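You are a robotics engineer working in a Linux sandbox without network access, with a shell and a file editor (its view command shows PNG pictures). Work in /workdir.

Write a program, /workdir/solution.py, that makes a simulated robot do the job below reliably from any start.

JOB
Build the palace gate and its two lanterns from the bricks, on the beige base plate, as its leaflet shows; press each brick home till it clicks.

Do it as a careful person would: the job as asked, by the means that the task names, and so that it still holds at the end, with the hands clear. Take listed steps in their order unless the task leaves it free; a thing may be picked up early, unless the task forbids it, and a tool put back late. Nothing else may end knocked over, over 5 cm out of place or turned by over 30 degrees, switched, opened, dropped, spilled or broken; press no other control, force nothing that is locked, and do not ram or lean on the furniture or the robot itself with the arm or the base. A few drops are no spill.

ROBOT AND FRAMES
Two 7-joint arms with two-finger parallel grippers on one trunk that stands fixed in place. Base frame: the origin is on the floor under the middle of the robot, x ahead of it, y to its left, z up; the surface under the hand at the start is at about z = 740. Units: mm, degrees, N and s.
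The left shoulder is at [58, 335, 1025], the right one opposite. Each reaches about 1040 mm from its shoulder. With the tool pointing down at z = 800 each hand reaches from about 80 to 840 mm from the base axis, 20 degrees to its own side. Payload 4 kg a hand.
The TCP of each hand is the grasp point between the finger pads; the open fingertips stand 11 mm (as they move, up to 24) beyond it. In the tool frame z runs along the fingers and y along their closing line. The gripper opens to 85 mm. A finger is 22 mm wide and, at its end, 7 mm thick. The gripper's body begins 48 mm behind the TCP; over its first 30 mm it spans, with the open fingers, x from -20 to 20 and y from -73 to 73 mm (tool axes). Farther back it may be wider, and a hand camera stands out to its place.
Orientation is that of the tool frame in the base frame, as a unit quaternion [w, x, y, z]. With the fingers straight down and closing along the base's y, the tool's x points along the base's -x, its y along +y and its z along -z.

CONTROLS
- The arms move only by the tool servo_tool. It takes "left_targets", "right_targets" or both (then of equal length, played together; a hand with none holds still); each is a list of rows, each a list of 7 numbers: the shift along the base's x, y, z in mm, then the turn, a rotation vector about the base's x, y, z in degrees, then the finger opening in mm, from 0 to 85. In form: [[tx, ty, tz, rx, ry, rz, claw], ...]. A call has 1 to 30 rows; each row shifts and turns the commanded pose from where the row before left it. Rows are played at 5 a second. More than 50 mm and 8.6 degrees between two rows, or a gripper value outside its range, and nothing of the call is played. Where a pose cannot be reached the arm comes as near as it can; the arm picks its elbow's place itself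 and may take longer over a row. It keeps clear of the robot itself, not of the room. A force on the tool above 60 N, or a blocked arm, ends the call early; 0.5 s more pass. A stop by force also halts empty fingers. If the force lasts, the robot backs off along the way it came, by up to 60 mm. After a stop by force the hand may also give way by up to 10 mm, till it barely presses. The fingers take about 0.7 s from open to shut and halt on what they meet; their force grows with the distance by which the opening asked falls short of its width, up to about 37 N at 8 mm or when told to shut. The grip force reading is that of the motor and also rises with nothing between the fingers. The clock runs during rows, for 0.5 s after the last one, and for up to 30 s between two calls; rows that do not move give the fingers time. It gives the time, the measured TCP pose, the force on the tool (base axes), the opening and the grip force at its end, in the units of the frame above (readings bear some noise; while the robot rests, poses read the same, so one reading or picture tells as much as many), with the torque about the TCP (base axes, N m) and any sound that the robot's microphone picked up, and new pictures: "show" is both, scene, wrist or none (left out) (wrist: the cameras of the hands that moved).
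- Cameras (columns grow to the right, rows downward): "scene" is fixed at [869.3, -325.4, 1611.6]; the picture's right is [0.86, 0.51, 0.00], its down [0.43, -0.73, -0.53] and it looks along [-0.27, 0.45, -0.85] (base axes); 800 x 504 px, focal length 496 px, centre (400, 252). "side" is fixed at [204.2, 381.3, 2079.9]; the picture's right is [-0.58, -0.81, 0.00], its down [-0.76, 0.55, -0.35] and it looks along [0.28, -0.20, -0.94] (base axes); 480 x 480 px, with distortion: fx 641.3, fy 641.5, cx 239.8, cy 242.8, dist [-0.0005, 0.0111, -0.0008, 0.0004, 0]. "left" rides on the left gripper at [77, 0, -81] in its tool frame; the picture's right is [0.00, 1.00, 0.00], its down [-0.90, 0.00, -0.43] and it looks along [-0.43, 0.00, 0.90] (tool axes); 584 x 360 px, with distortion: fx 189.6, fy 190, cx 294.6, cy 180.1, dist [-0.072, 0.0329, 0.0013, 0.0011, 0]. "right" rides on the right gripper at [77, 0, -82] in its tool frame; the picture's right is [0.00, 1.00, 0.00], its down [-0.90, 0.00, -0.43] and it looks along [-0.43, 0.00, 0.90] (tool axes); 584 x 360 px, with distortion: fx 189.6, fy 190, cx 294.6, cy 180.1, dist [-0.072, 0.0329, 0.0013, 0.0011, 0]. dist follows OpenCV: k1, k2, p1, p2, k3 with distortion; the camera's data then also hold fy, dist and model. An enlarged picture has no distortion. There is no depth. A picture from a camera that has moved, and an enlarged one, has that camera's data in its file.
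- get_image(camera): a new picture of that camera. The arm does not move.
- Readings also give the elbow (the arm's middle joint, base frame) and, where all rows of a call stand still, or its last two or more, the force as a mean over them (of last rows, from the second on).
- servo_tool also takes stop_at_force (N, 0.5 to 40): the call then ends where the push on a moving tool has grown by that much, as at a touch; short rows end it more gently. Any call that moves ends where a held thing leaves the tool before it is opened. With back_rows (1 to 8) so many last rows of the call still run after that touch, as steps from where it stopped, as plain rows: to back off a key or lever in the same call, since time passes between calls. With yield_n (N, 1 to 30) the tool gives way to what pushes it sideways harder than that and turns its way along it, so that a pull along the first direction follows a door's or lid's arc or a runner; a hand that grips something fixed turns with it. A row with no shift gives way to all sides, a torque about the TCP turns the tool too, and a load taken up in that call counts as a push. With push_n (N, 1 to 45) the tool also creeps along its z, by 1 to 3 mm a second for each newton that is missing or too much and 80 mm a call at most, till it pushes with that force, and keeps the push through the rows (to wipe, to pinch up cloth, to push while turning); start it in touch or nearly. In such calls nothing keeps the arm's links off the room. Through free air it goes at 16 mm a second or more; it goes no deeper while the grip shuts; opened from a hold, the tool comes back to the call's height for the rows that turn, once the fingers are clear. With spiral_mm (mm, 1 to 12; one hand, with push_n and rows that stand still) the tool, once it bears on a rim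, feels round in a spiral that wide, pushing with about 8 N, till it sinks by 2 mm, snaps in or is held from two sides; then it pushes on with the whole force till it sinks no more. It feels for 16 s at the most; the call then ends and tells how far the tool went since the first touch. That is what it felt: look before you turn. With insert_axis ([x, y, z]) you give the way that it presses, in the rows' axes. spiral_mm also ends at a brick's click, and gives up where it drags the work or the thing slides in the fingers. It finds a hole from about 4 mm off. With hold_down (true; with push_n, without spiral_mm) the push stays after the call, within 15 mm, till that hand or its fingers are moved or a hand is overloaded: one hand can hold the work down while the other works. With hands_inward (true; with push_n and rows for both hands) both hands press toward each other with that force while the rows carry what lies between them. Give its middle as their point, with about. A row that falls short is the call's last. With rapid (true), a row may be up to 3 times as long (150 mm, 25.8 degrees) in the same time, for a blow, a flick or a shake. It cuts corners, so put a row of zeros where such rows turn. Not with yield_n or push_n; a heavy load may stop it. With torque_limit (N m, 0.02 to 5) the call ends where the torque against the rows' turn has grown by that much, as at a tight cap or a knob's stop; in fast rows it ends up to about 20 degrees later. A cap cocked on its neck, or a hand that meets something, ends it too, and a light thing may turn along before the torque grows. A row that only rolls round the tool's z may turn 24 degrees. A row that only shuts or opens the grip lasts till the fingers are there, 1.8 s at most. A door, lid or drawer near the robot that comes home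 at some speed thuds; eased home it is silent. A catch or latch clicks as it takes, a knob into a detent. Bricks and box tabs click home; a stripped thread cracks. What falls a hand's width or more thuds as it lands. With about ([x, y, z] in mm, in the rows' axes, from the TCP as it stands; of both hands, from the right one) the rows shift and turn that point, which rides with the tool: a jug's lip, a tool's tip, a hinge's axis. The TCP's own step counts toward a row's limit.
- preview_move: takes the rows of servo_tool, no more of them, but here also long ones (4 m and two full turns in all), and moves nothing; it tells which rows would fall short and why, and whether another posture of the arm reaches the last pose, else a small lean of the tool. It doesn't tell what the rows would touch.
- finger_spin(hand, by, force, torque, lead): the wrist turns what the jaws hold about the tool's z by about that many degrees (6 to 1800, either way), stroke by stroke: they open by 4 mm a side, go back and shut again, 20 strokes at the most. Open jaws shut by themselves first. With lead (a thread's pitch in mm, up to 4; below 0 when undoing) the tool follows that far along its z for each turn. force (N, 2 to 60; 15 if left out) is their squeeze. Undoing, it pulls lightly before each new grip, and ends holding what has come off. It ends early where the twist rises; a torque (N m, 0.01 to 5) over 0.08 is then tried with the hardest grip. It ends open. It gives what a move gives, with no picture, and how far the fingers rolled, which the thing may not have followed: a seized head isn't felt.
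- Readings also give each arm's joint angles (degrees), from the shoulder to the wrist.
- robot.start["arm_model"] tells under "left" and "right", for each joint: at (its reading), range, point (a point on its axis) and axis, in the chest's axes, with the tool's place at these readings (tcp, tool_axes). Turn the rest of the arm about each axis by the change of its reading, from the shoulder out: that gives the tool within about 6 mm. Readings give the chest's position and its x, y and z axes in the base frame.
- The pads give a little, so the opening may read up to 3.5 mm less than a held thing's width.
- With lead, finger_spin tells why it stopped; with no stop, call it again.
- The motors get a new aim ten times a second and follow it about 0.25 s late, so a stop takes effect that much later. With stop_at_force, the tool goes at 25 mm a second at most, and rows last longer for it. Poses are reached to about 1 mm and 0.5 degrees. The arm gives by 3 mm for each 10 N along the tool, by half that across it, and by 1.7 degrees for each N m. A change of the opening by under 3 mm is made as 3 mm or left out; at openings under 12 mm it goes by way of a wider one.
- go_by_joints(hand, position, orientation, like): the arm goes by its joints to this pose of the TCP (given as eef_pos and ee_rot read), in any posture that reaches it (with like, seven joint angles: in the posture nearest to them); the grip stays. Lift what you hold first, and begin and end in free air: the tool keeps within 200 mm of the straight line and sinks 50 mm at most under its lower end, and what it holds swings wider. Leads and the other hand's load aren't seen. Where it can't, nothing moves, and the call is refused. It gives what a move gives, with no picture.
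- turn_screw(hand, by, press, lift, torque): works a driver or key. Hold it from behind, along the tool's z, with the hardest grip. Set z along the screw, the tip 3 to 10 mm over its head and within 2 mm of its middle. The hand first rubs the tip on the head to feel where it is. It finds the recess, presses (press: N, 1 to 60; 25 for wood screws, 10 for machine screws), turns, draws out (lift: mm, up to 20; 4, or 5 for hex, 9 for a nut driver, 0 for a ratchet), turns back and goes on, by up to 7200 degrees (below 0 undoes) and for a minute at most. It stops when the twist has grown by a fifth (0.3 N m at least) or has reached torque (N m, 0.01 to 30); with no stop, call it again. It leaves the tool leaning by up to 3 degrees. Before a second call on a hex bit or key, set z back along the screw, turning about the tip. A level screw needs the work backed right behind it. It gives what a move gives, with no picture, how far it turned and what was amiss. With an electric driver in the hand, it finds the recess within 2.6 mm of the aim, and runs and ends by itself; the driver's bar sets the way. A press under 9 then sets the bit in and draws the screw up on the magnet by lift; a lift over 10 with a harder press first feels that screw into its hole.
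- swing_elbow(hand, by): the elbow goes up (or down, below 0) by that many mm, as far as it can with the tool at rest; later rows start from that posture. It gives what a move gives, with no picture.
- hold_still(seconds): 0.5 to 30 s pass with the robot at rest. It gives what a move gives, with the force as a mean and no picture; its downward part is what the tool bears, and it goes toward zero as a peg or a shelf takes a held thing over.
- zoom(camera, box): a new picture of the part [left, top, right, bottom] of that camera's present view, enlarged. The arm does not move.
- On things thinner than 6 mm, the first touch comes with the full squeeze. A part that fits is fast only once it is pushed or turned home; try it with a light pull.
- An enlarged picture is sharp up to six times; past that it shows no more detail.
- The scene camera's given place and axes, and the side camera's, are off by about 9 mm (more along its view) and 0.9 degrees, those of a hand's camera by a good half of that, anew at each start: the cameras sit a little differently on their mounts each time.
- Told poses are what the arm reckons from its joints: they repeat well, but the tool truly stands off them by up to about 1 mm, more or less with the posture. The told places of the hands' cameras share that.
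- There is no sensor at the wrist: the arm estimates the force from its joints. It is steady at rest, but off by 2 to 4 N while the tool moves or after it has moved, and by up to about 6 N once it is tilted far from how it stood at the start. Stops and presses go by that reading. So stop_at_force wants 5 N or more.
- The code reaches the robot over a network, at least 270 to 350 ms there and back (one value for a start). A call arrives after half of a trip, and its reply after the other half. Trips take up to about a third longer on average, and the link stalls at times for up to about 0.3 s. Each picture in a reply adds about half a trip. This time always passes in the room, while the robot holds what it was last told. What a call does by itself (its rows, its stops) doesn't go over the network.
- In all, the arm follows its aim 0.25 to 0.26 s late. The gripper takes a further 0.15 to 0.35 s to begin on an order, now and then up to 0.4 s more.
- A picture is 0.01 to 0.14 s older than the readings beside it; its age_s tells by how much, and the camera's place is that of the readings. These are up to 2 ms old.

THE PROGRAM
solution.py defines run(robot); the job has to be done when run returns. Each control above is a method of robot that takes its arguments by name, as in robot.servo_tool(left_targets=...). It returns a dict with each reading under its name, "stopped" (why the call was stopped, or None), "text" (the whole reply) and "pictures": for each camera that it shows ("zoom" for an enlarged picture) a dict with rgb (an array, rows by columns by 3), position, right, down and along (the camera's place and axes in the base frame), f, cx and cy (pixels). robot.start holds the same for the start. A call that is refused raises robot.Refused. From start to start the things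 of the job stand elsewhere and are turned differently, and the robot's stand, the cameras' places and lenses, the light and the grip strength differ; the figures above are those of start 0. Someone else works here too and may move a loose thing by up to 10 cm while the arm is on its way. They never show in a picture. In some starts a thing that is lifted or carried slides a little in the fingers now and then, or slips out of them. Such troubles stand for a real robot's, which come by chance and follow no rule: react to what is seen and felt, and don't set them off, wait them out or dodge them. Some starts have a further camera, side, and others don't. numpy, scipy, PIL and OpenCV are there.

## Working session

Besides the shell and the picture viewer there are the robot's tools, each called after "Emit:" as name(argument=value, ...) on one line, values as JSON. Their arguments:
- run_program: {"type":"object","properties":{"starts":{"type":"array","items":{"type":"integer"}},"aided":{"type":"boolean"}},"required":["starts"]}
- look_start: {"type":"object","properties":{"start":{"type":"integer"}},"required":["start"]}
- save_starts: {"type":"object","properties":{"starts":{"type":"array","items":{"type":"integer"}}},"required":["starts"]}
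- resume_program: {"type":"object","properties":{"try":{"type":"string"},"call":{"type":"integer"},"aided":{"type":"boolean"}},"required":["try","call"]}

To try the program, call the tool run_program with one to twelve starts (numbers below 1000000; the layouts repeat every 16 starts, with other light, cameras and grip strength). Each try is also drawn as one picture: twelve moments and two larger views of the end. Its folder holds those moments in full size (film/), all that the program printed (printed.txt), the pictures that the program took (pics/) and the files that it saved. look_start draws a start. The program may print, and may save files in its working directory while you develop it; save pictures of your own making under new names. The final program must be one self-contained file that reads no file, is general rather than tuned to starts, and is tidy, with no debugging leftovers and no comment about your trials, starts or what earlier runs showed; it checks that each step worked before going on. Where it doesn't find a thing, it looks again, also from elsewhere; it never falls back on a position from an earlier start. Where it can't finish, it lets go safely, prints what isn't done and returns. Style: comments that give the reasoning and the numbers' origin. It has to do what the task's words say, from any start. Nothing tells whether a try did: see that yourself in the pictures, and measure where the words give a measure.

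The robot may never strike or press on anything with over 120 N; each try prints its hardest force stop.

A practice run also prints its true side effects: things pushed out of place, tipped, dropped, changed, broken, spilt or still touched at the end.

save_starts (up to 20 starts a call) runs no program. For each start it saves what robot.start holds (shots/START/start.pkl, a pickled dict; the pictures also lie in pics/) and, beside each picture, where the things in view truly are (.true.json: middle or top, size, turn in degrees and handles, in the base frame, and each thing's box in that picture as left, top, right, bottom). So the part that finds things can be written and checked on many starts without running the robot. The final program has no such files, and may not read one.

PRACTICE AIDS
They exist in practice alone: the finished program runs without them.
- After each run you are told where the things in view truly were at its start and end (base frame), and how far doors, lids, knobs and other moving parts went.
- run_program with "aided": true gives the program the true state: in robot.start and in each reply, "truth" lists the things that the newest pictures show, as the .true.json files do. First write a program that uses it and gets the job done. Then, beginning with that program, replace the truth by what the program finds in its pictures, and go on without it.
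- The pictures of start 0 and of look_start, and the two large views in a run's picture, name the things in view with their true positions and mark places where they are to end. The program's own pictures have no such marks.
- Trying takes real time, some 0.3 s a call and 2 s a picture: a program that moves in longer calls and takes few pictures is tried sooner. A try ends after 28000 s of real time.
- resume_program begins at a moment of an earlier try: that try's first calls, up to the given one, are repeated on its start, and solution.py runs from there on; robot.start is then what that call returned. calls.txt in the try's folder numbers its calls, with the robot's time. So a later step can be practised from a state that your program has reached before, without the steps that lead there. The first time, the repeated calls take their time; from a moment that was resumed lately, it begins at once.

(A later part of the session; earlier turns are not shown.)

View /workdir/v/t.png

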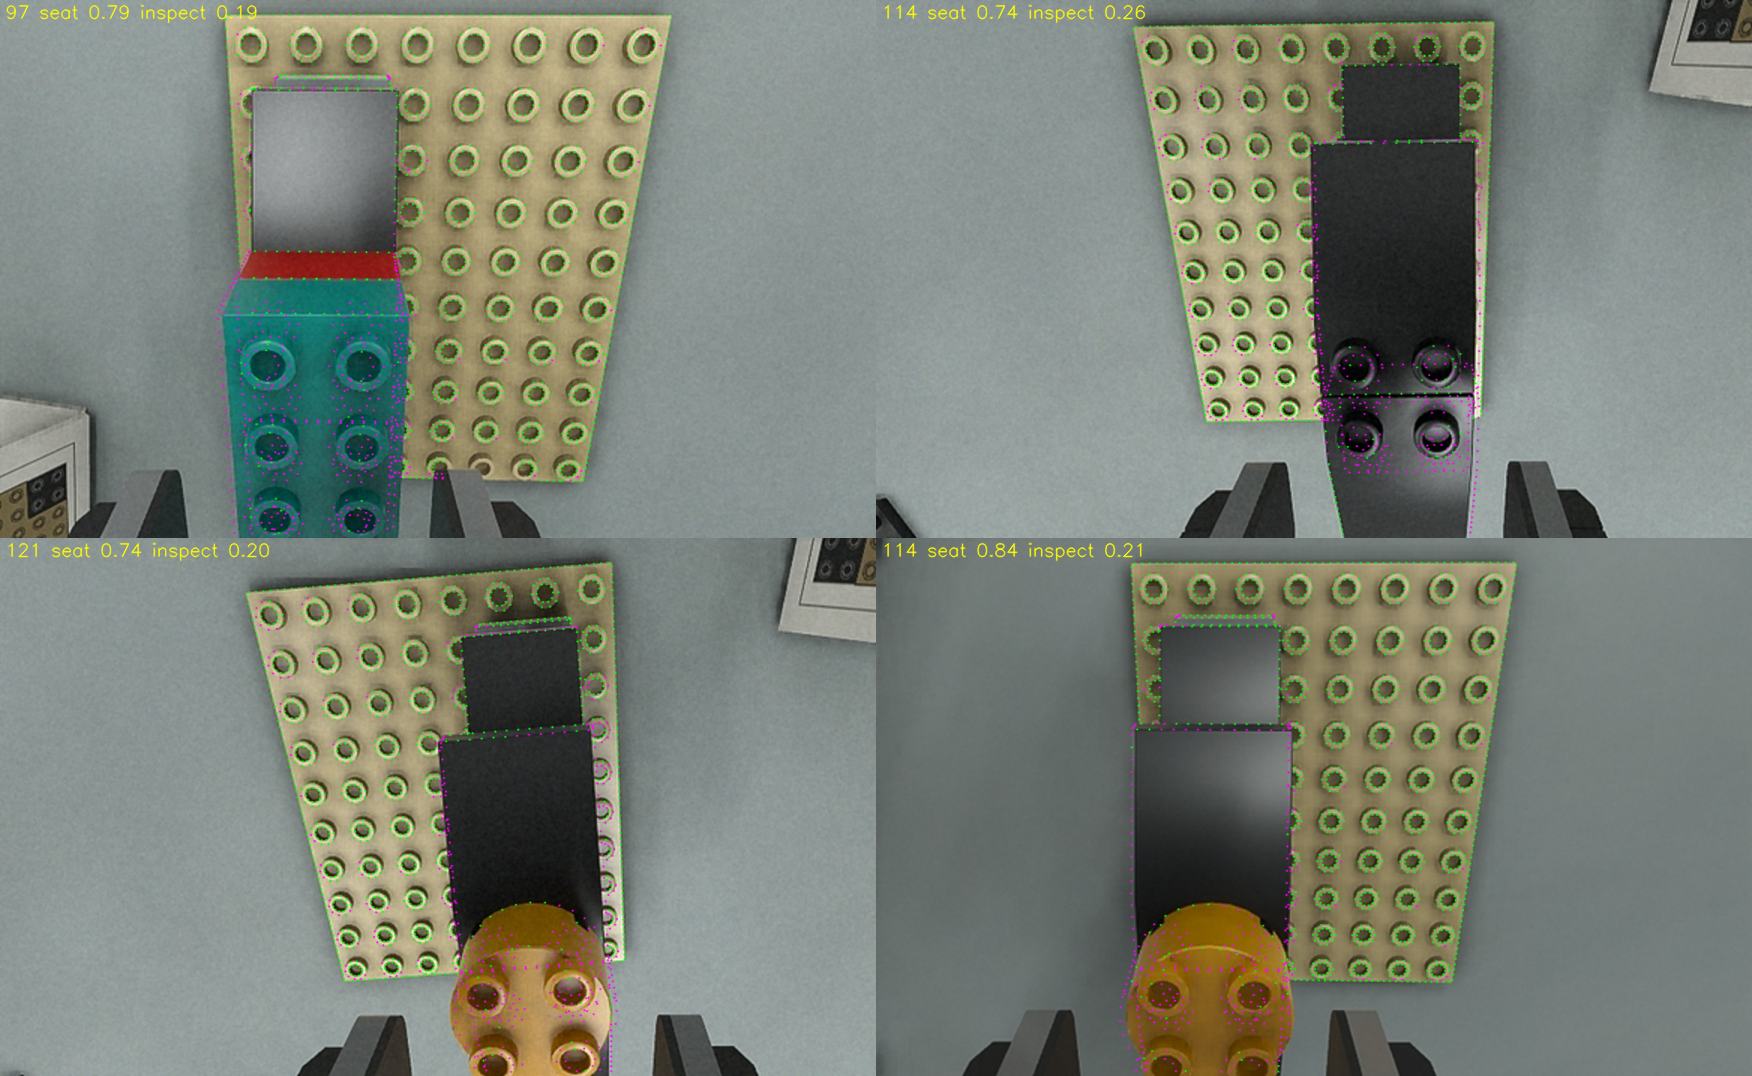

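```bash
cd /workdir && ls && wc -l src/*
```

```text
bundle.py
cm.py
cm2.py
creep.py
data
dbg.py
dsheet.py
e1.py
e2.py
e3.py
e4.py
ed.py
ev.sh
exp_drop.py
exp_hyst.py
exp_leaf.py
exp_loop.py
exp_press.py
exp_probe.py
exp_skew.py
explib.py
fake.py
hb.py
home.py
home2.py
home3.py
leaf.py
lib.py
marg.py
mk.py
o1.txt
o2.txt
offs.py
pics
pm.py
py
quiet.py
runs
sheet.py
shots
show.py
slips.py
solution.py
src
src_015
src_018
src_020
src_021
st.py
start0
t.py
t1.py
t10.py
t11.py
t2.py
t3.py
t4.py
t5.py
t6.py
t7.py
t8.py
t9.py
tf.py
tg.py
th.py
th1.txt
th2.txt
tng.py
tr.py
trow.py
tu.py
unused.py
v
   272 src/a_parts.py
   266 src/b_edges.py
   363 src/c_find.py
   232 src/d_arm.py
   155 src/e_plan.py
   225 src/f_hand.py
   737 src/g_job.py
  2250 total
```

```bash
cd /workdir && cat src/g_job.py
```

```text
# ------------------------------------------------------------------ what is known of the table

WALL = box(-2000, 2000, 0, 500, -1000, 1500)


class Scene:
    """The plate, the bricks and what else the arms must mind; and the moves that only look at them."""

    def __init__(self, robot):
        self.hands = [Hand(robot, "left"), Hand(robot, "right")]
        self.plate = None       # the plate's pose, turned the way that the model is built
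        self.built = 0          # how many of the model's bricks are home
        self.bricks = []        # the loose ones
        self.fixtures = []      # (solid, pose) of the leaflet and of walls
        self.ground = None      # outline within which there is certainly table
        self.looks = 0

    def assembly(self, count=0):
        """(shape, pose on the plate) of the plate and what is built, or will be once `count` bricks are."""
        return alone(PLATE) + [(KINDS[kind], local) for kind, local in MODEL[:max(count, self.built)]]

    def known(self, without=None, count=0):
        """(shape, pose) of the plate and the bricks on and off it."""
        parts = [] if self.plate is None else [(shape, self.plate @ local) for shape, local in self.assembly(count)]
        return parts + [(brick.shape, brick.pose) for brick in self.bricks if brick is not without]

    def missing(self):
        """The kinds of which the model needs more than are known."""
        have = self.bricks + [hand.held for hand in self.hands if hand.held]
        return list(Counter(kind for kind, _ in MODEL[self.built:]) - Counter(brick.kind for brick in have))

    def other(self, hand):
        return self.hands[hand is self.hands[0]]

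    # -------------------------------------------------------------- getting about

    def room(self, hand, without=None, count=0, now=False):
        """The room as a hand will find it once the other one rests (or, with `now`, as it is)."""
        other = self.other(hand)
        stop = (other.tool, other.swivel) if now else (other.rest_pose, 0)
        centres, radii = other.arm.balls(other.arm.joints(*stop), hand_balls(48))
        small = [(shape.bounds, place) for shape, place in self.known(without, count)]
        return Room(self.fixtures, small, (centres[radii > 4], radii[radii > 4]))

    def travel(self, hand, tool, swivel=0, floor=0):
        """Takes a hand to a pose: directly if it can, else by way of its rest."""
        room, balls = self.room(hand, now=True), hand.balls()
        start, goal = (hand.tool, hand.swivel), (tool, swivel)
        for ends, gaps in product(([start, goal], [start, (hand.rest_pose, 0), goal]), TRAVEL_GAPS):
            legs = [route(hand.arm, a, b, balls, room, floor, gaps) for a, b in zip(ends, ends[1:])]
            if all(legs):
                log("travel", hand.name, [s[0][:3, 3].round().tolist() for s in sum(legs, [])], "PINCH" * (gaps[0] < 10), "VIA" * (len(legs) > 1))  #DBG
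                hand.follow(sum(legs, []))
                return
        raise Setback(f"the {hand.name} arm has no clear way")

    def rest(self, hand):
        if not hand.parked:
            self.travel(hand, hand.rest_pose)
            hand.parked = True

    def viewpoint(self, hand, point, height, headings, slant=0.17):
        """A (tool pose, swivel) from which the camera sees a point between its foot and the fingers, or None.

        Headings turn the hand from its camera facing the shoulder; `slant` is the tangent of the ray to the point.
        """
        room, shoulder = self.room(hand), hand.arm.shoulder
        bearing = np.degrees(np.arctan2(point[1] - shoulder[1], point[0] - shoulder[0]))
        for back, higher in ((0, 0), (40, 0), (0, 60), (80, 0), (40, 110), (130, 0)):
            for heading in headings:
                axes = turn(Z, bearing + heading * hand.arm.side) @ DOWN
                spot = point + Z * (height + higher)
                spot -= axes[:, 0] * (CAMERA[0, 3] - slant * (height + higher - CAMERA[2, 3]))
                spot -= back * unit((spot - shoulder * (1, 0.5, 1)) * (1, 1, 0))
                tool = within_reach(hand.arm, pose(spot, axes), 705)
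                found = postures(hand.arm, [tool], np.vstack([hand_balls(85), hand.balls()]), room, 20)
                if found and found[0] < 6:
                    return tool, found[1]
        return None

    # -------------------------------------------------------------- the first look round

    def survey(self, ahead):
        """Finds the plate, the bricks, the leaflet and any wall, and how each camera sits."""
        views, outward = [], []
        for hand, offsets in zip(self.hands, ((-193, 47), (-53, -293))):
            hand.mount, side = np.eye(4), hand.arm.side
            # Two views a hand cover the table's width; the outer one keeps the elbow near its shoulder's plane.
            for offset in offsets:
                y = hand.arm.shoulder[1] + side * offset
                self.travel(hand, pose((ahead, y, TABLE + 260), turn(Z, 90 * side) @ DOWN))
                views.append(hand.look_wide())
                hand.balance_colours(views[-1])
                if offset == max(offsets):
                    outward.append(hand.look([[130, 110, 460, 313]]))
        plate = strongest(filter(None, map(find_bare_plate, views)))
        if plate is None:
            raise Setback("the plate is not in sight")
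        point = np.array([*plate.pose[:2, 3], TABLE])
        self.find_fixtures(views, outward, point)
        for hand in self.hands[::-1]:
            self.calibrate(hand, point, [view for view in views if view.hand == hand.name])
            for view in views + outward:
                if view.hand == hand.name:
                    view.camera = view.camera @ hand.mount
        self.find_fixtures(views, outward, self.plate[:2, 3])
        self.bricks = distinct([brick for view in views for brick in find_bricks(view, self.is_bare_table)])
        corners = [brick.middle for brick in self.bricks] + list(carry(self.plate, PLATE.body.corners))
        self.ground = cv2.convexHull(np.float32([corner[:2] for corner in corners]))
        log("survey", self.plate[:2, 3], yaw_of(self.plate), [(p[:2, 3], yaw_of(p)) for _, p in self.fixtures], len(self.bricks), self.missing())  #DBG

    def find_fixtures(self, views, outward, plate):
        leaflet = find_leaflet(views, plate)
        self.fixtures = [(LEAFLET, leaflet)] if leaflet is not None else []
        for hand, view in zip(self.hands, outward):
            wall = find_wall([view], hand.arm.side, abs(hand.arm.shoulder[1]) + 70)
            if wall is not None:
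                self.fixtures.append((WALL, wall))

    def calibrate(self, hand, point, views):
        """Measures how the hand's camera sits by looking at the plate from three sides."""
        self.rest(self.other(hand))
        fits = []
        for headings, height in (((280, 260, 300), 150), ((190, 170, 210), 125), ((90, 110, 70), 150),
                                 ((235, 145), 175), ((50, 310), 175)):
            stop = self.viewpoint(hand, point, height, headings) if len(fits) < 3 else None
            if stop:
                self.travel(hand, *stop)
                fits += filter(None, [find_bare_plate(hand.look_at(point + circle(12) * 100, least=1.7))])
        if len(fits) < 2:
            raise Setback("the plate could not be measured")
        mount, plate, worst = mount_error(fits)
        log("worst", worst, len(fits))  #DBG
        if worst > 3:
            raise Setback("the views of the plate do not agree")
        # The far views add the long base that shows how the camera is turned about the tool's axis.
        for view in views:
            fit = refine(view, alone(PLATE), view.camera @ inv(view.camera @ mount) @ plate, FREE, 3.0)
            fit = refine(view, alone(PLATE), fit.pose, FREE, 1.0)
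            if fit.share > 0.5 and fit.match > 0.6:
                fits.append(fit)
        hand.mount, self.plate, _ = mount_error(fits)
        log("mount", hand.name, hand.mount[:3, 3], rotvec(hand.mount[:3, :3]), self.plate[:2, 3], yaw_of(self.plate), [round(f.match, 2) for f in fits])  #DBG

    def is_in_the_open(self, spot):
        """Whether a spot lies before the robot's stand, and not in the leaflet or a wall."""
        point = np.array([*spot[:2], TABLE + 3])
        return spot[0] > 250 and all(solid.distance(carry(inv(place), point)) > -5 for solid, place in self.fixtures)

    def is_bare_table(self, spot):
        point = np.array([*spot[:2], TABLE + 3])
        solids = self.fixtures + [(shape.body, place) for shape, place in self.known()]
        return spot[0] > 250 and all(solid.distance(carry(inv(place), point)) > 3 for solid, place in solids)

    # -------------------------------------------------------------- looking again

    def next_headings(self):
        """Each look comes from another side than the one before."""
        self.looks += 1
        return np.roll((180, 270, 90, 225, 135, 300, 60), -self.looks)

    def search(self, point):
        """Looks round a point and, while a brick is missing, from another side and on over the whole table."""
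        sweep = sorted((np.array([x, y, TABLE]) for x in (450, 700) for y in (-220, 90, 400)),
                       key=lambda spot: norm(spot - point))
        for spot in [point, point, self.plate[:3, 3], *sweep]:
            self.look_round(np.array([*spot[:2], TABLE]))
            if not self.missing():
                return

    def look_round(self, point):
        """Looks at the table round a point and puts right what is known of the plate and the bricks."""
        hand = min(self.hands, key=lambda hand: (
            not hand.held, norm(hand.arm.shoulder[:2] - point[:2]) + 100 * hand.parked))
        self.rest(self.other(hand))
        stop = self.viewpoint(hand, point, 220, self.next_headings())
        if stop is None:
            return
        self.travel(hand, *stop, floor=TABLE + 220)     # over the finished gate, wherever it is
        if not hand.held:
            hand.set_opening(85)
        view = hand.look_wide().behind(hand.load())
        plate = find_assembly(view.behind(self.known()[self.built + 1:]), self.assembly(), self.plate)
        note("round", view, self.assembly(), plate, plate=self.plate, point=point, bricks=[(b.kind, b.pose) for b in self.bricks], missing=self.missing(), fixtures=[p for _, p in self.fixtures])  #DBG
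        if plate.match > 0.45 and plate.share > 0.25:
            self.plate = flat(*plate.pose[:2, 3], TABLE, yaw_of(plate.pose))
        for brick in list(self.bricks):
            clear, parts = view.behind(self.known(brick)), alone(brick.shape)
            fit = Fit(clear, parts, brick.pose)
            if fit.share > 0.7 and (locate(clear, parts, [brick.pose], 7) or fit).match < 0.35:
                log("ROUND gone", brick.kind, brick.middle, fit.match)  #DBG
                self.bricks.remove(brick)
        known = self.known()
        found = [brick for brick in find_bricks(view.behind(known), self.is_bare_table) if brick.quality > 0.62]
        self.bricks += found
        log("ROUND plate %.2f %.2f" % (plate.match, plate.share), self.plate[:2, 3], "found", [(b.kind, b.middle, b.quality) for b in found], "missing", self.missing())  #DBG
        for kind in self.missing():
            known = self.known()
            spots = filter(self.is_in_the_open, [*busy_spots(view, known, 0.07), *covered_spots(plate)])
            far = find_fallen(view.behind(known), sorted(spots, key=lambda spot: norm(spot - point)), kind, known)
            log("FALLEN", kind, far and (carry(far.pose, KINDS[kind].middle), far.pose[2, :3], far.match, far.evidence))  #DBG
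            note("far", view, alone(KINDS[kind]), far)  #DBG
            if far:
                self.look_closely(hand, kind, far)

    def look_closely(self, hand, kind, far):
        """Lists a brick that a far view promised, if a near and slanting one bears it out."""
        shape, known = KINDS[kind], self.known()
        middle = carry(far.pose, shape.middle)
        stop = self.viewpoint(hand, middle, 100, self.next_headings(), 0.4)
        if stop is None:
            return
        self.travel(hand, *stop)
        view = hand.look_at(middle + circle(8) * (shape.radius + 30)).behind(known + hand.load())
        parts = alone(shape)
        guided = locate(view, parts, spun(far.pose, (-6, 0, 6), shape.middle), 10)
        fits = [settle(view, shape, fit, known) for fit in (guided, find_fallen(view, [middle], kind, known)) if fit]
        near = max((fit for fit in fits if fit.match > 0.5 and looks_like(view, kind, fit.pose)), default=None,
                   key=lambda fit: fit.evidence + refine(far.view, parts, fit.pose, FREE[:3]).evidence)
        log("NEAR", kind, [(carry(f.pose, shape.middle), f.pose[2, :3], f.match, f.evidence, f is near) for f in fits])  #DBG
        note("near", view, parts, near)  #DBG
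        if near:
            self.bricks.append(Brick(kind, near.pose))

    def sight(self, hand, brick):
        """Measures a brick from the hand's hover over it."""
        shape, parts, known = brick.shape, alone(brick.shape), self.known(brick)
        view = hand.look_at(brick.middle + circle(8) * (shape.radius + 22)).behind(known)
        fit = locate(view, parts, spun(brick.pose, range(-9, 10, 3), shape.middle), 11)
        if fit and len(shape.studs) > 4:
            fit = best_row(view, parts, fit)
        if fit and (not brick.standing or fit.match < 0.55):
            fit = settle(view, shape, fit, known)
        log("sight", brick.kind, fit and ("%.2f" % fit.match, fit.pose[:3, 3] - brick.pose[:3, 3], rotvec(fit.pose[:3, :3] @ brick.pose[:3, :3].T)))  #DBG
        note("sight", view, parts, fit)  #DBG
        if not fit or fit.match < 0.45 or not looks_like(view, brick.kind, fit.pose):
            self.bricks.remove(brick)
            raise Setback(f"the {brick.kind} is not where it was", brick.middle)
        brick.pose = fit.pose

    def measure_plate(self, hand, local, cover):
        """A view of a seat on the plate, and the plate's pose in that camera's eyes; `cover` hides part of it."""
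        corners = PLATE.body.corners
        points = np.vstack([carry(self.plate, corners), carry(self.plate @ local, corners * 0.3)])
        # On the bare plate only its ends tell one row of studs from the next, so that view is wider.
        view = hand.look_at(points, least=1.8 if self.built else 1.25)
        fit = fit_assembly(view.behind(cover), self.assembly(), spun(self.plate, (-2, -1, 0, 1, 2)), 7)
        log("seat %.2f %.2f" % (fit.match, fit.share), fit.pose[:3, 3] - self.plate[:3, 3], rotvec(fit.pose[:3, :3] @ self.plate[:3, :3].T))  #DBG
        note("seat", view, self.assembly(), fit)  #DBG
        if fit.match < 0.45:
            raise Setback("the plate is not where it was", self.plate[:3, 3])
        self.plate = flat(*fit.pose[:2, 3], TABLE, yaw_of(fit.pose))
        return view, fit.pose

    def inspect(self, hand):
< truncated lines 258-448 >
... self.scene.survey(ahead)
                break
            except Setback as setback:
                log("SETBACK", 0, setback)  #DBG
                failure = setback
        else:
            raise failure
        self.planner.orient_plate()
        self.origin = self.scene.plate[:3, 3]

    # -------------------------------------------------------------- taking a brick and setting it down

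    def take(self, plan):
        """Measures the brick from its hover, since it may have been moved, then grasps and lifts it."""
        scene, hand, brick, grip = self.scene, plan.hand, plan.brick, plan.grip
        scene.rest(scene.other(hand))
        room = scene.room(hand, brick)
        hand.set_opening(min(grip.opening, hand.asked))
        scene.travel(hand, shifted(brick.pose @ grip.tool, grip.lift(brick.pose)),
                     can_take(hand.arm, brick.pose, grip, room)[1])
        hand.set_opening(grip.opening)
        for _ in range(3):
            scene.sight(hand, brick)
            if not can_take(hand.arm, brick.pose, grip, room, 1.0):
                raise Setback(f"the {brick.kind} needs another grip")
            tool, lift = brick.pose @ grip.tool, grip.lift(brick.pose)
            offset = norm((shifted(tool, lift) - hand.tool)[:3, 3])
            if offset > 1.5:
                hand.move(shifted(tool, lift))
            if offset < 5:
                break
        feel = grip.lowest < 2
        hand.move(shifted(tool, Z * 3 * feel), stop_at_force=10)
        if hand.tool[2, 3] > tool[2, 3] + 5:
            raise Setback("the fingers met something on the way down", brick.middle)
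        if feel:
            # The arm's 1 mm of doubt is much on a 6.4 mm edge: feel for the table, then clear it.
            hand.nudge(-Z * 11, pace=0.8, stop_at_force=5)
            log("touch", hand.tool[2, 3] - tool[2, 3])  #DBG
            hand.move(shifted(hand.tool, Z * (tip_length(grip.width) - tip_length(grip.opening) + 1.0)))
        scene.bricks.remove(brick)
        hand.grasp(brick, grip)
        hand.nudge(lift, pace=10)
        if not hand.measure_held() and plan.final:
            raise Setback(f"the {brick.kind} is not seen in the fingers")

    def put_down(self, plan):
        """Lowers the held brick onto the table till it touches, and lets go."""
        scene, hand, brick, goal = self.scene, plan.hand, plan.brick, plan.goal
        room = scene.room(hand)
        # A brick that sits oddly in the fingers is let go from the pose that was meant.
        found = can_take(hand.arm, goal, hand.grip, room, 1.0)
        scene.travel(hand, shifted(goal @ hand.grip.tool, hand.grip.lift(goal)), found[1] if found else 0)
        hand.measure_held()
        grip = hand.grip.holding(hand.in_tool)
        if not can_take(hand.arm, goal, grip, room, 1.0):
            grip = hand.grip
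        hand.move(shifted(goal @ grip.tool, Z * 3), stop_at_force=10)
        if not hand.stopped:
            hand.nudge(-Z * 8, pace=1.0, stop_at_force=5)
        brick.pose = brick.shape.settled(hand.tool @ hand.in_tool)
        hand.let_go(grip.opening)
        scene.bricks.append(brick)
        hand.nudge(grip.lift(goal))

    # -------------------------------------------------------------- pressing a brick home

    def measure_home(self, hand, local):
        """The tool's pose with the held brick home; brick and seat are seen by the same camera from the same place."""
        if not hand.measure_held():
            raise Setback(f"the {hand.held.kind} is not seen in the fingers")
        seat = self.scene.measure_plate(hand, local, hand.load())[1] @ local
        return flat(*seat[:3, 3], yaw_of(seat)) @ inv(hand.in_tool)

    def feel_for_studs(self, hand, home, radius):
        """Sets the brick on the studs with 3.5 N and circles, till it drops 1 mm onto their rounded rims.

        It has to be within about 0.5 mm for that. Once it is, it takes the light plate along, and leaves
        it a little toward where the circling ends: so that is the side on which the plate lay at first.
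        """
        shape, rim = hand.held.shape, shifted(home, Z * STUD_HEIGHT)
        middle = carry(rim @ hand.in_tool, (0, 0, 0))
        twist = np.degrees(0.2 * radius / shape.half[0]) * (shape.half[0] > 20)
        back = self.origin - self.scene.plate[:3, 3]
        last = np.degrees(np.arctan2(back[1], back[0])) + 15
        aims = [rim, hand.leaning(rim, 3.5), hand.leaning(rim, 3.5)]
        for k, r in enumerate([*np.linspace(1.0, radius, 18), radius / 2, 0]):
            step = turn(Z, last + 55 * (k - 18)) @ X * r
            about = pose(middle + step, turn(Z, twist * np.sin(k * 1.7) * (r > 0))) @ pose(-middle)
            aims.append(hand.leaning(about @ rim, 3.5))
        hand.through(aims)

    def press(self, hand, home, local):
        """Presses the held brick onto its studs as far as the grip allows."""
        scene = self.scene
        own = local[:3, 3]
        # A neighbour in the same course leaves 0.3 mm of room, so the brick passes its top 2 mm aside.
        aside = sum((unit(own - other[:3, 3]) for _, other in MODEL[:scene.built]
                     if abs(other[2, 3] - own[2]) < 1 and norm(own - other[:3, 3]) < 50), np.zeros(3))
        aside = scene.plate[:3, :3] @ aside * 2
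        if norm((home - hand.tool)[:2, 3]) > 2 or aside.any():
            hand.move(shifted(home, Z * SEAT_HOVER + aside))
        hand.move(shifted(home, Z * 7.5 + aside), stop_at_force=10)
        if hand.stopped:
            raise Setback("the brick met something on the way down", home[:3, 3])
        clicks = hand.clicks
        for radius in (2.4, 2.8, 3.2, 3.6, 3.6):    # the arm's slack takes up the first millimetre
            hand.move(shifted(home, Z * 7))
            self.feel_for_studs(hand, home, radius)
            first = home  #DBG
            home = self.measure_home(hand, local)
            miss = (hand.tool - home)[:3, 3]
            log("LANDED", scene.built, radius, "moved", (hand.tool - first)[:3, 3] @ hand.tool[:3, :3], "miss", miss @ hand.tool[:3, :3], rotvec(hand.tool[:3, :3] @ home[:3, :3].T))  #DBG
            if norm(miss[:2]) < 1.5 and miss[2] < STUD_HEIGHT + 1.5:
                # The pads hold about as many newtons along them as the grip force reads.
                hand.push_down(min(0.85 * hand.squeeze, 32))
                log("PUSHED", scene.built, hand.held.kind, "clicks", hand.clicks - clicks, "grip", hand.squeeze)  #DBG
                if hand.clicks > clicks:
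                    return
                home = self.measure_home(hand, local)
                miss = (hand.tool - home)[:3, 3]
                log("AFTER", miss @ hand.tool[:3, :3])  #DBG
            if norm(miss[:2]) < 1.5 and miss[2] < STUD_HEIGHT - 0.7:
                return      # it has caught; the fingertips will do the rest
            hand.move(shifted(hand.tool, Z * 4))
        raise Setback(f"the {hand.held.kind} would not go onto its studs", home[:3, 3])

    def seat(self, plan):
        """Brings the held brick over its seat, presses it home, lets go and checks it."""
        scene, hand = self.scene, plan.hand
        local, home = inv(scene.plate) @ plan.goal, None
        for _ in range(3):
            seat = scene.plate @ local
            found = can_seat(hand.arm, seat, hand.grip.holding(hand.in_tool), scene.room(hand), 0)
            if not found:
                raise Setback(f"the {plan.brick.kind} cannot be seated as it sits in the fingers")
            hover = shifted(seat @ inv(hand.in_tool), Z * SEAT_HOVER)
            if home is not None and norm((hover - hand.tool)[:3, 3]) < 10:
                break
            scene.travel(hand, hover, found[1])
            home = self.measure_home(hand, local)
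        clicks = hand.clicks
        try:
            self.press(hand, home, local)
        finally:
            # A brick that may have caught is never lifted: the plate would come along.
            if hand.held and (hand.tool @ hand.in_tool)[2, 3] < seat[2, 3] + STUD_HEIGHT + 2:
                hand.let_go(plan.grip.width + 10)
        hand.nudge(Z * SEAT_HOVER)
        self.finish(hand, hand.clicks > clicks)

    def press_on_top(self, hand, index):
        """From its hover, presses on a brick's studs with the shut fingertips; tells whether something clicked."""
        kind, local = MODEL[index]
        shape, hover, opening, clicks = KINDS[kind], hand.aim, hand.asked, hand.clicks
        axes = hover[:3, :3]
        hand.set_opening(0)
        for x in (-12,) if shape.form == "slope" else (0, -24, 24) if shape.half[0] > 30 else (0,):
            top = carry(self.scene.plate @ local, (x, 0, shape.height + 2 * STUD_HEIGHT))
            tool = pose(top - axes[:, 2] * tip_length(0) + Z * 11 * abs(axes[2, 0]), axes)
            hand.move(shifted(tool, Z * 6))
            hand.nudge(-Z * 16, pace=1.5, stop_at_force=6)
            hand.push_down(46)      # the arm pushes no harder than this before it counts as blocked
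            log("ONTOP", index, x, hand.clicks - clicks)  #DBG
            hand.move(shifted(tool, Z * 10))
            if hand.clicks > clicks:
                break
        hand.move(hover)
        hand.set_opening(opening)
        return hand.clicks > clicks

    def finish(self, hand, clicked):
        """From its hover, checks the brick on the next seat, presses it again if need be and counts it as built."""
        scene = self.scene
        kind, local = MODEL[scene.built]
        gap = scene.inspect(hand)
        for _ in range(2):
            if gap is not None and (gap > 1.0 or not clicked):
                more = self.press_on_top(hand, scene.built)
                clicked, gap = clicked or more, scene.inspect(hand)
                if not more:
                    break
        # The studs begin to hold at a gap of 3 mm; a brick well below that is not taken off again.
        if not clicked and (gap is None or gap > 2.2):
            raise Setback(f"the {kind} is not home", carry(scene.plate, local[:3, 3]))
        scene.built += 1

    def visit(self, index):
        """Brings an empty hand to the hover over a seat, and gives that hand."""
        scene = self.scene
        ways = self.planner.seatings(index)
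        if not ways:
            raise Setback(f"the place of the {MODEL[index][0]} is out of reach")
        _, hand, grip = ways[0]
        seat = scene.plate @ MODEL[index][1]
        scene.rest(scene.other(hand))
        hand.set_opening(grip.width + 10)
        swivel = can_seat(hand.arm, seat, grip, scene.room(hand), 0)[1]
        scene.travel(hand, shifted(seat @ grip.tool, Z * SEAT_HOVER), swivel)
        return hand

    def make_fast(self):
        """Each brick clicks once, and a joint that springs open pops: if a click is owed, presses on all tops."""
        scene = self.scene
        places = np.array([local[:3, 3] for _, local in MODEL])
        for index, place in enumerate(places):
            on_top = not ((norm(places[:, :2] - place[:2]) < 70) & (places[:, 2] > place[2])).any()
            if on_top and sum(hand.clicks for hand in scene.hands) < len(MODEL):
                hand = self.visit(index)
                scene.measure_plate(hand, MODEL[index][1], [])
                self.press_on_top(hand, index)

    # -------------------------------------------------------------- the whole of it

    def recover(self, setback):
        """Lifts the hands, finds out how things lie now and sets down what is held."""
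        scene = self.scene
        for hand in scene.hands:
            hand.back_off()
        if setback.point is not None or scene.missing():
            scene.search(scene.plate[:3, 3] if setback.point is None else setback.point)
        for hand in scene.hands:
            if hand.held:
                self.put_down(self.planner.plan_aside(hand))
        # A brick that stands on the next seat may have caught there, so it is pressed before it is ever lifted.
        kind, local = MODEL[scene.built]
        seat = carry(scene.plate @ local, KINDS[kind].middle)
        for brick in scene.bricks:
            if brick.kind == kind and brick.up[2] > 0.98 and norm(brick.middle - seat) < 7:
                scene.bricks.remove(brick)
                try:
                    self.finish(self.visit(scene.built), False)
                except Setback:
                    scene.bricks.append(brick)
                return

    def build(self):
        """Runs errands till the model stands, or till many in a row have brought no brick home."""
        scene, planner = self.scene, self.planner
        setback = Setback("some bricks were not seen") if scene.missing() else None
        errands = 0
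        while scene.built < len(MODEL):
            built = scene.built
            try:
                if setback:
                    self.recover(setback)
                    setback = None
                else:
                    plan = planner.plan()
                    log("PLAN", scene.built, plan.brick.kind, plan.brick.middle, plan.hand.name, "final" if plan.final else plan.goal[:2, 3], "up", plan.brick.up, "release", plan.grip.release, "down", (plan.brick.pose @ plan.grip.tool)[:3, 2], "w %.0f cost %.0f" % (plan.grip.width, plan.cost))  #DBG
                    errands += 1
                    self.take(plan)
                    (self.seat if plan.final else self.put_down)(plan)
            except Setback as new:
                log("SETBACK", scene.built, new)  #DBG
                setback = new
                planner.failures += 1
            if scene.built > built:
                planner.failures = errands = 0
            elif planner.failures > 12 or errands > 20:
                raise setback or Setback("moving the bricks about does not help")
        self.make_fast()

    def clear_hands(self):
        """Sets down what is held and draws both arms in."""
        for hand in self.scene.hands * 2:       # one arm may be in the other's way the first time
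            try:
                hand.back_off()
                if hand.held:
                    self.put_down(self.planner.plan_aside(hand))
                self.scene.rest(hand)
            except Setback as setback:
                log("SETBACK", self.scene.built, setback)  #DBG
                print(f"While clearing the hands: {setback}.")
                if hand.held:
                    hand.set_down_here()


def run(robot):
    job = Job(robot)
    try:
        job.prepare()
        job.build()
    except Setback as setback:
        log("GAVE UP", job.scene.built, setback)  #DBG
        left = ", ".join(kind for kind, _ in MODEL[job.scene.built:]) or "the last press on the tops"
        print(f"Not finished: {setback}. Still to do: {left}.")
    job.clear_hands()
    print(f"{job.scene.built} of {len(MODEL)} bricks are home.")
    log("END", job.scene.built, "clicks", [h.clicks for h in job.scene.hands], "plate moved", job.origin is not None and job.scene.plate[:3, 3] - job.origin)  #DBG
```

```bash
cd /workdir && sed -n 255,452p src/g_job.py
```

```text
        return view, fit.pose

    def inspect(self, hand):
        """How far the model's next brick stands over its seat; None if it is not seen there."""
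        kind, local = MODEL[self.built]
        parts = alone(KINDS[kind])
        view, plate = self.measure_plate(hand, local, [(KINDS[kind], self.plate @ local)])
        view, seat = view.behind([(shape, plate @ at) for shape, at in self.assembly()[1:]]), plate @ local
        fit = strongest(refine(view, parts, shifted(seat, Z * gap), FREE[[2]], 1.0) for gap in (0, 2, 4))
        tilted = refine(view, parts, fit.pose, FREE[2:5], 1.0); log("INSPECT", self.built, kind, "%.2f gap %.2f" % (fit.match, fit.pose[2, 3] - seat[2, 3]), rotvec(tilted.pose[:3, :3] @ seat[:3, :3].T), looks_like(view, kind, fit.pose))  #DBG
        note("inspect", view, parts, fit)  #DBG
        return fit.pose[2, 3] - seat[2, 3] if fit.match > 0.42 and looks_like(view, kind, fit.pose) else None


# ------------------------------------------------------------------ planning

class Plan:
    """Take `brick` with `hand` by `grip`, and bring it to `goal`: its seat if `final`, else a place on the table."""

    def __init__(self, cost, hand, brick, grip, goal, final):
        self.cost, self.hand, self.brick, self.grip, self.goal, self.final = cost, hand, brick, grip, goal, final


def cheapest(plans):
    return min(filter(None, plans), key=lambda plan: plan.cost, default=None)


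class Planner:
    """Chooses brick, hand and grip. Costs count about a second each, or a risk that is worth as much."""

    def __init__(self, scene):
        self.scene, self.hands = scene, scene.hands
        self.failures = 0       # since the last brick went home
        self.dice = np.random.default_rng(0)

    def whim(self):
        """A random cost, so that what keeps failing is not tried the same way for ever."""
        return self.dice.uniform(0, 8 * max(self.failures - 1, 0))

    def orient_plate(self):
        """Takes the bare plate the way round in which the model is easier to reach."""
        scene, efforts = self.scene, []
        plates = symmetric(PLATE, scene.plate)
        for plate in plates:
            scene.plate = plate
            efforts.append(sum(ways[0][0] if ways else 300 for ways in map(self.seatings, range(len(MODEL)))))
        scene.plate = plates[np.argmin(efforts)]

    def seatings(self, index, without=None):
        """The ways (cost, hand, grip) to press a brick of the model home, the cheapest first."""
        kind, local = MODEL[index]
        grips, ways = building_grips(kind, local[2, 3] < COURSE), []
        for hand in self.hands:
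            room = self.scene.room(hand, without, index)
            ways += [(grip.cost + found[0], hand, grip) for grip in grips
                     for found in [can_seat(hand.arm, self.scene.plate @ local, grip, room)] if found]
        return sorted(ways, key=lambda way: way[0])

    def seatings_for(self, brick):
        uses = [index for index in range(self.scene.built, len(MODEL)) if MODEL[index][0] == brick.kind]
        return self.seatings(uses[0], brick) if uses else []

    def errand(self, hand, take, bring):
        """The cost of the way between two tool poses: changing hands, the distance and the joints' turns."""
        now, take_at, bring_at = (hand.arm.joints(*stop) for stop in ((hand.tool, hand.swivel), (take, 0), (bring, 0)))
        return (3 * hand.parked + 0.01 * norm((take - bring)[:3, 3])
                + 0.025 * np.abs(take_at - bring_at).max() + 0.01 * np.abs(take_at - now).max())

    @staticmethod
    def can_fetch(hand, brick, grip, room):
        """The posture in which a hand can take a brick and also come away with it, or None."""
        found = can_take(hand.arm, brick.pose, grip, room)
        # An outstretched arm cannot rise without drawing in, which it must not do behind the gate.
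        way_out = found and route(
            hand.arm, (shifted(brick.pose @ grip.tool, grip.lift(brick.pose)), found[1]), (hand.rest_pose, 0),
            np.vstack([hand_balls(grip.opening), brick_balls(brick.shape, grip.in_tool)]), room, 0, TRAVEL_GAPS[-1])
        return found if way_out else None

    def plan(self):
        """The next errand: a fallen brick first, then the model's next one, else a brick that is in its way."""
        scene = self.scene
        kind, local = MODEL[scene.built]
        wanted = [brick for brick in scene.bricks if brick.kind == kind]
        for bricks in [[brick] for brick in scene.bricks if not brick.standing] + [wanted]:
            ways = {brick: self.seatings_for(brick) for brick in bricks}
            best = cheapest(self.plan_seat(brick, ways[brick]) for brick in bricks
                            if brick.kind == kind and brick.up[2] > 0.85)
            # Setting a brick down and taking it anew costs about 22.
            if best is None or best.cost > ways[best.brick][0][0] + 22:
                best = cheapest([best] + [self.plan_relay(brick, ways[brick]) for brick in bricks
                                          if ways[brick] or not brick.standing])
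            if best:
                return best
        if not wanted:
            raise Setback(f"no loose {kind} is in sight", scene.plate[:3, 3])
        points = np.array([carry(scene.plate, local[:3, 3])] + [brick.middle for brick in wanted])
        nearness = {brick: brick.distance(points).min() + self.whim() for brick in scene.bricks}
        for brick in sorted(scene.bricks, key=nearness.get):
            best = 0 < nearness[brick] < 60 and self.plan_relay(brick, self.seatings_for(brick))
            if best:
                return best
        raise Setback(f"there is no way to bring a {kind} to its place", points[-1])

    def plan_seat(self, brick, seatings):
        """The best one grip that takes a brick and presses it home, or None."""
        seat = self.scene.plate @ MODEL[self.scene.built][1]
        rooms = {hand: self.scene.room(hand, brick) for hand in self.hands}
        best = None
        for cost, hand, grip in seatings:
            for spin in symmetric(brick.shape, np.eye(4)) if best is None or cost < best.cost else ():
                # The brick keeps its frame; the grip and the seat are turned instead.
                turned = grip.holding(grip.in_tool @ inv(spin))
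                found = self.can_fetch(hand, brick, turned, rooms[hand])
                if found:
                    errand = self.errand(hand, brick.pose @ turned.tool, seat @ grip.tool)
                    total = cost + found[0] + errand + self.whim()
                    best = cheapest([best, Plan(total, hand, brick, turned, seat @ inv(spin), True)])
        return best

    def free_spots(self, brick):
        """(cost, point) on the table with room round it, 45 mm apart; the nearest to the brick's way first."""
        scene = self.scene
        spots = MAP[::7, ::7].reshape(-1, 2)
        spots = spots[[cv2.pointPolygonTest(scene.ground, (float(x), float(y)), True) > 15 for x, y in spots]]
        points = np.column_stack([spots, np.full(len(spots), TABLE + 3)])
        solids = [(shape.body, place) for shape, place in scene.known(brick)] + scene.fixtures
        room = np.min([solid.distance(carry(inv(place), points)) for solid, place in solids], 0) - brick.shape.radius
        way = norm(points - brick.middle) + norm(points - scene.plate[:3, 3])
        cost = 0.012 * way + 0.25 * np.maximum(35 - room, 0)
        kept = []
        for i in np.argsort(cost):
            if room[i] > 12 and all(norm(points[i] - point) > 45 for _, point in kept):
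                kept.append((cost[i], points[i]))
        return kept

    def plan_relay(self, brick, seatings):
        """The best grip that only sets a brick down where, and so that, a better one can take it; or None."""
        shape = brick.shape
        rooms = {hand: self.scene.room(hand, brick) for hand in self.hands}
        takes = []
        for grip in fetching_grips(shape, brick.up, brick.standing):
            if takes and grip.cost > min(take[0] for take in takes) + 8:
                break
            takes += [(grip.cost + found[0] + self.whim(), hand, grip) for hand in self.hands
                      for found in [self.can_fetch(hand, brick, grip, rooms[hand])] if found]
        best = None
        for cost, hand, grip in sorted(takes, key=lambda take: take[0])[:4]:
            rest = shape.rest_near(grip.release)
            onward = seatings[:6] if rest[2] > 0.9 else [
                (0.2 * next_grip.cost, next_hand, next_grip)
                for next_grip in fetching_grips(shape, rest, False)[:12] for next_hand in self.hands]
            for count, (spot_cost, spot) in enumerate(self.free_spots(brick)):
                if best and count > 8:
                    break
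                for yaw in range(0, 360, 30):
                    place = shape.lying(turn(Z, yaw) @ righting(grip.release), spot)
                    found = can_take(hand.arm, place, grip, rooms[hand])
                    then = found and next((next_cost + way[0] for next_cost, next_hand, next_grip in onward for way in [
                        can_take(next_hand.arm, shape.settled(place), next_grip, rooms[next_hand])] if way),
                        None if onward else 0)
                    if then is not None:
                        total = 14 + spot_cost + then + 0.5 * (
                            cost + found[0] + self.errand(hand, brick.pose @ grip.tool, place @ grip.tool))
                        best = cheapest([best, Plan(total, hand, brick, grip, place, False)])
        return best

    def plan_aside(self, hand):
        """The nearest place at which a hand can let go of what it holds."""
        brick, grip, room = hand.held, hand.grip, self.scene.room(hand)
        brick.pose = hand.tool @ grip.in_tool
        for _, spot in self.free_spots(brick):
            places = [brick.shape.lying(turn(Z, yaw) @ righting(grip.release), spot) for yaw in range(0, 360, 45)]
            plans = [Plan(self.errand(hand, hand.tool, place @ grip.tool) + found[0], hand, brick, grip, place, False)
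                     for place in places for found in [can_take(hand.arm, place, grip, room)] if found]
            if plans:
                return cheapest(plans)
        raise Setback(f"there is no place to put the {brick.kind} down")


# ------------------------------------------------------------------ the job

class Job:
    """Carries out the plans, checks each step and gets over setbacks."""

    def __init__(self, robot):
        self.scene = Scene(robot)
        self.planner = Planner(self.scene)
        self.origin = None      # where the plate lay at first

    def prepare(self):
        """Surveys the table, if need be from nearer and from farther."""
        for ahead in (590, 500, 660):
            try:
                self.scene.survey(ahead)
                break
            except Setback as setback:
                log("SETBACK", 0, setback)  #DBG
                failure = setback
```

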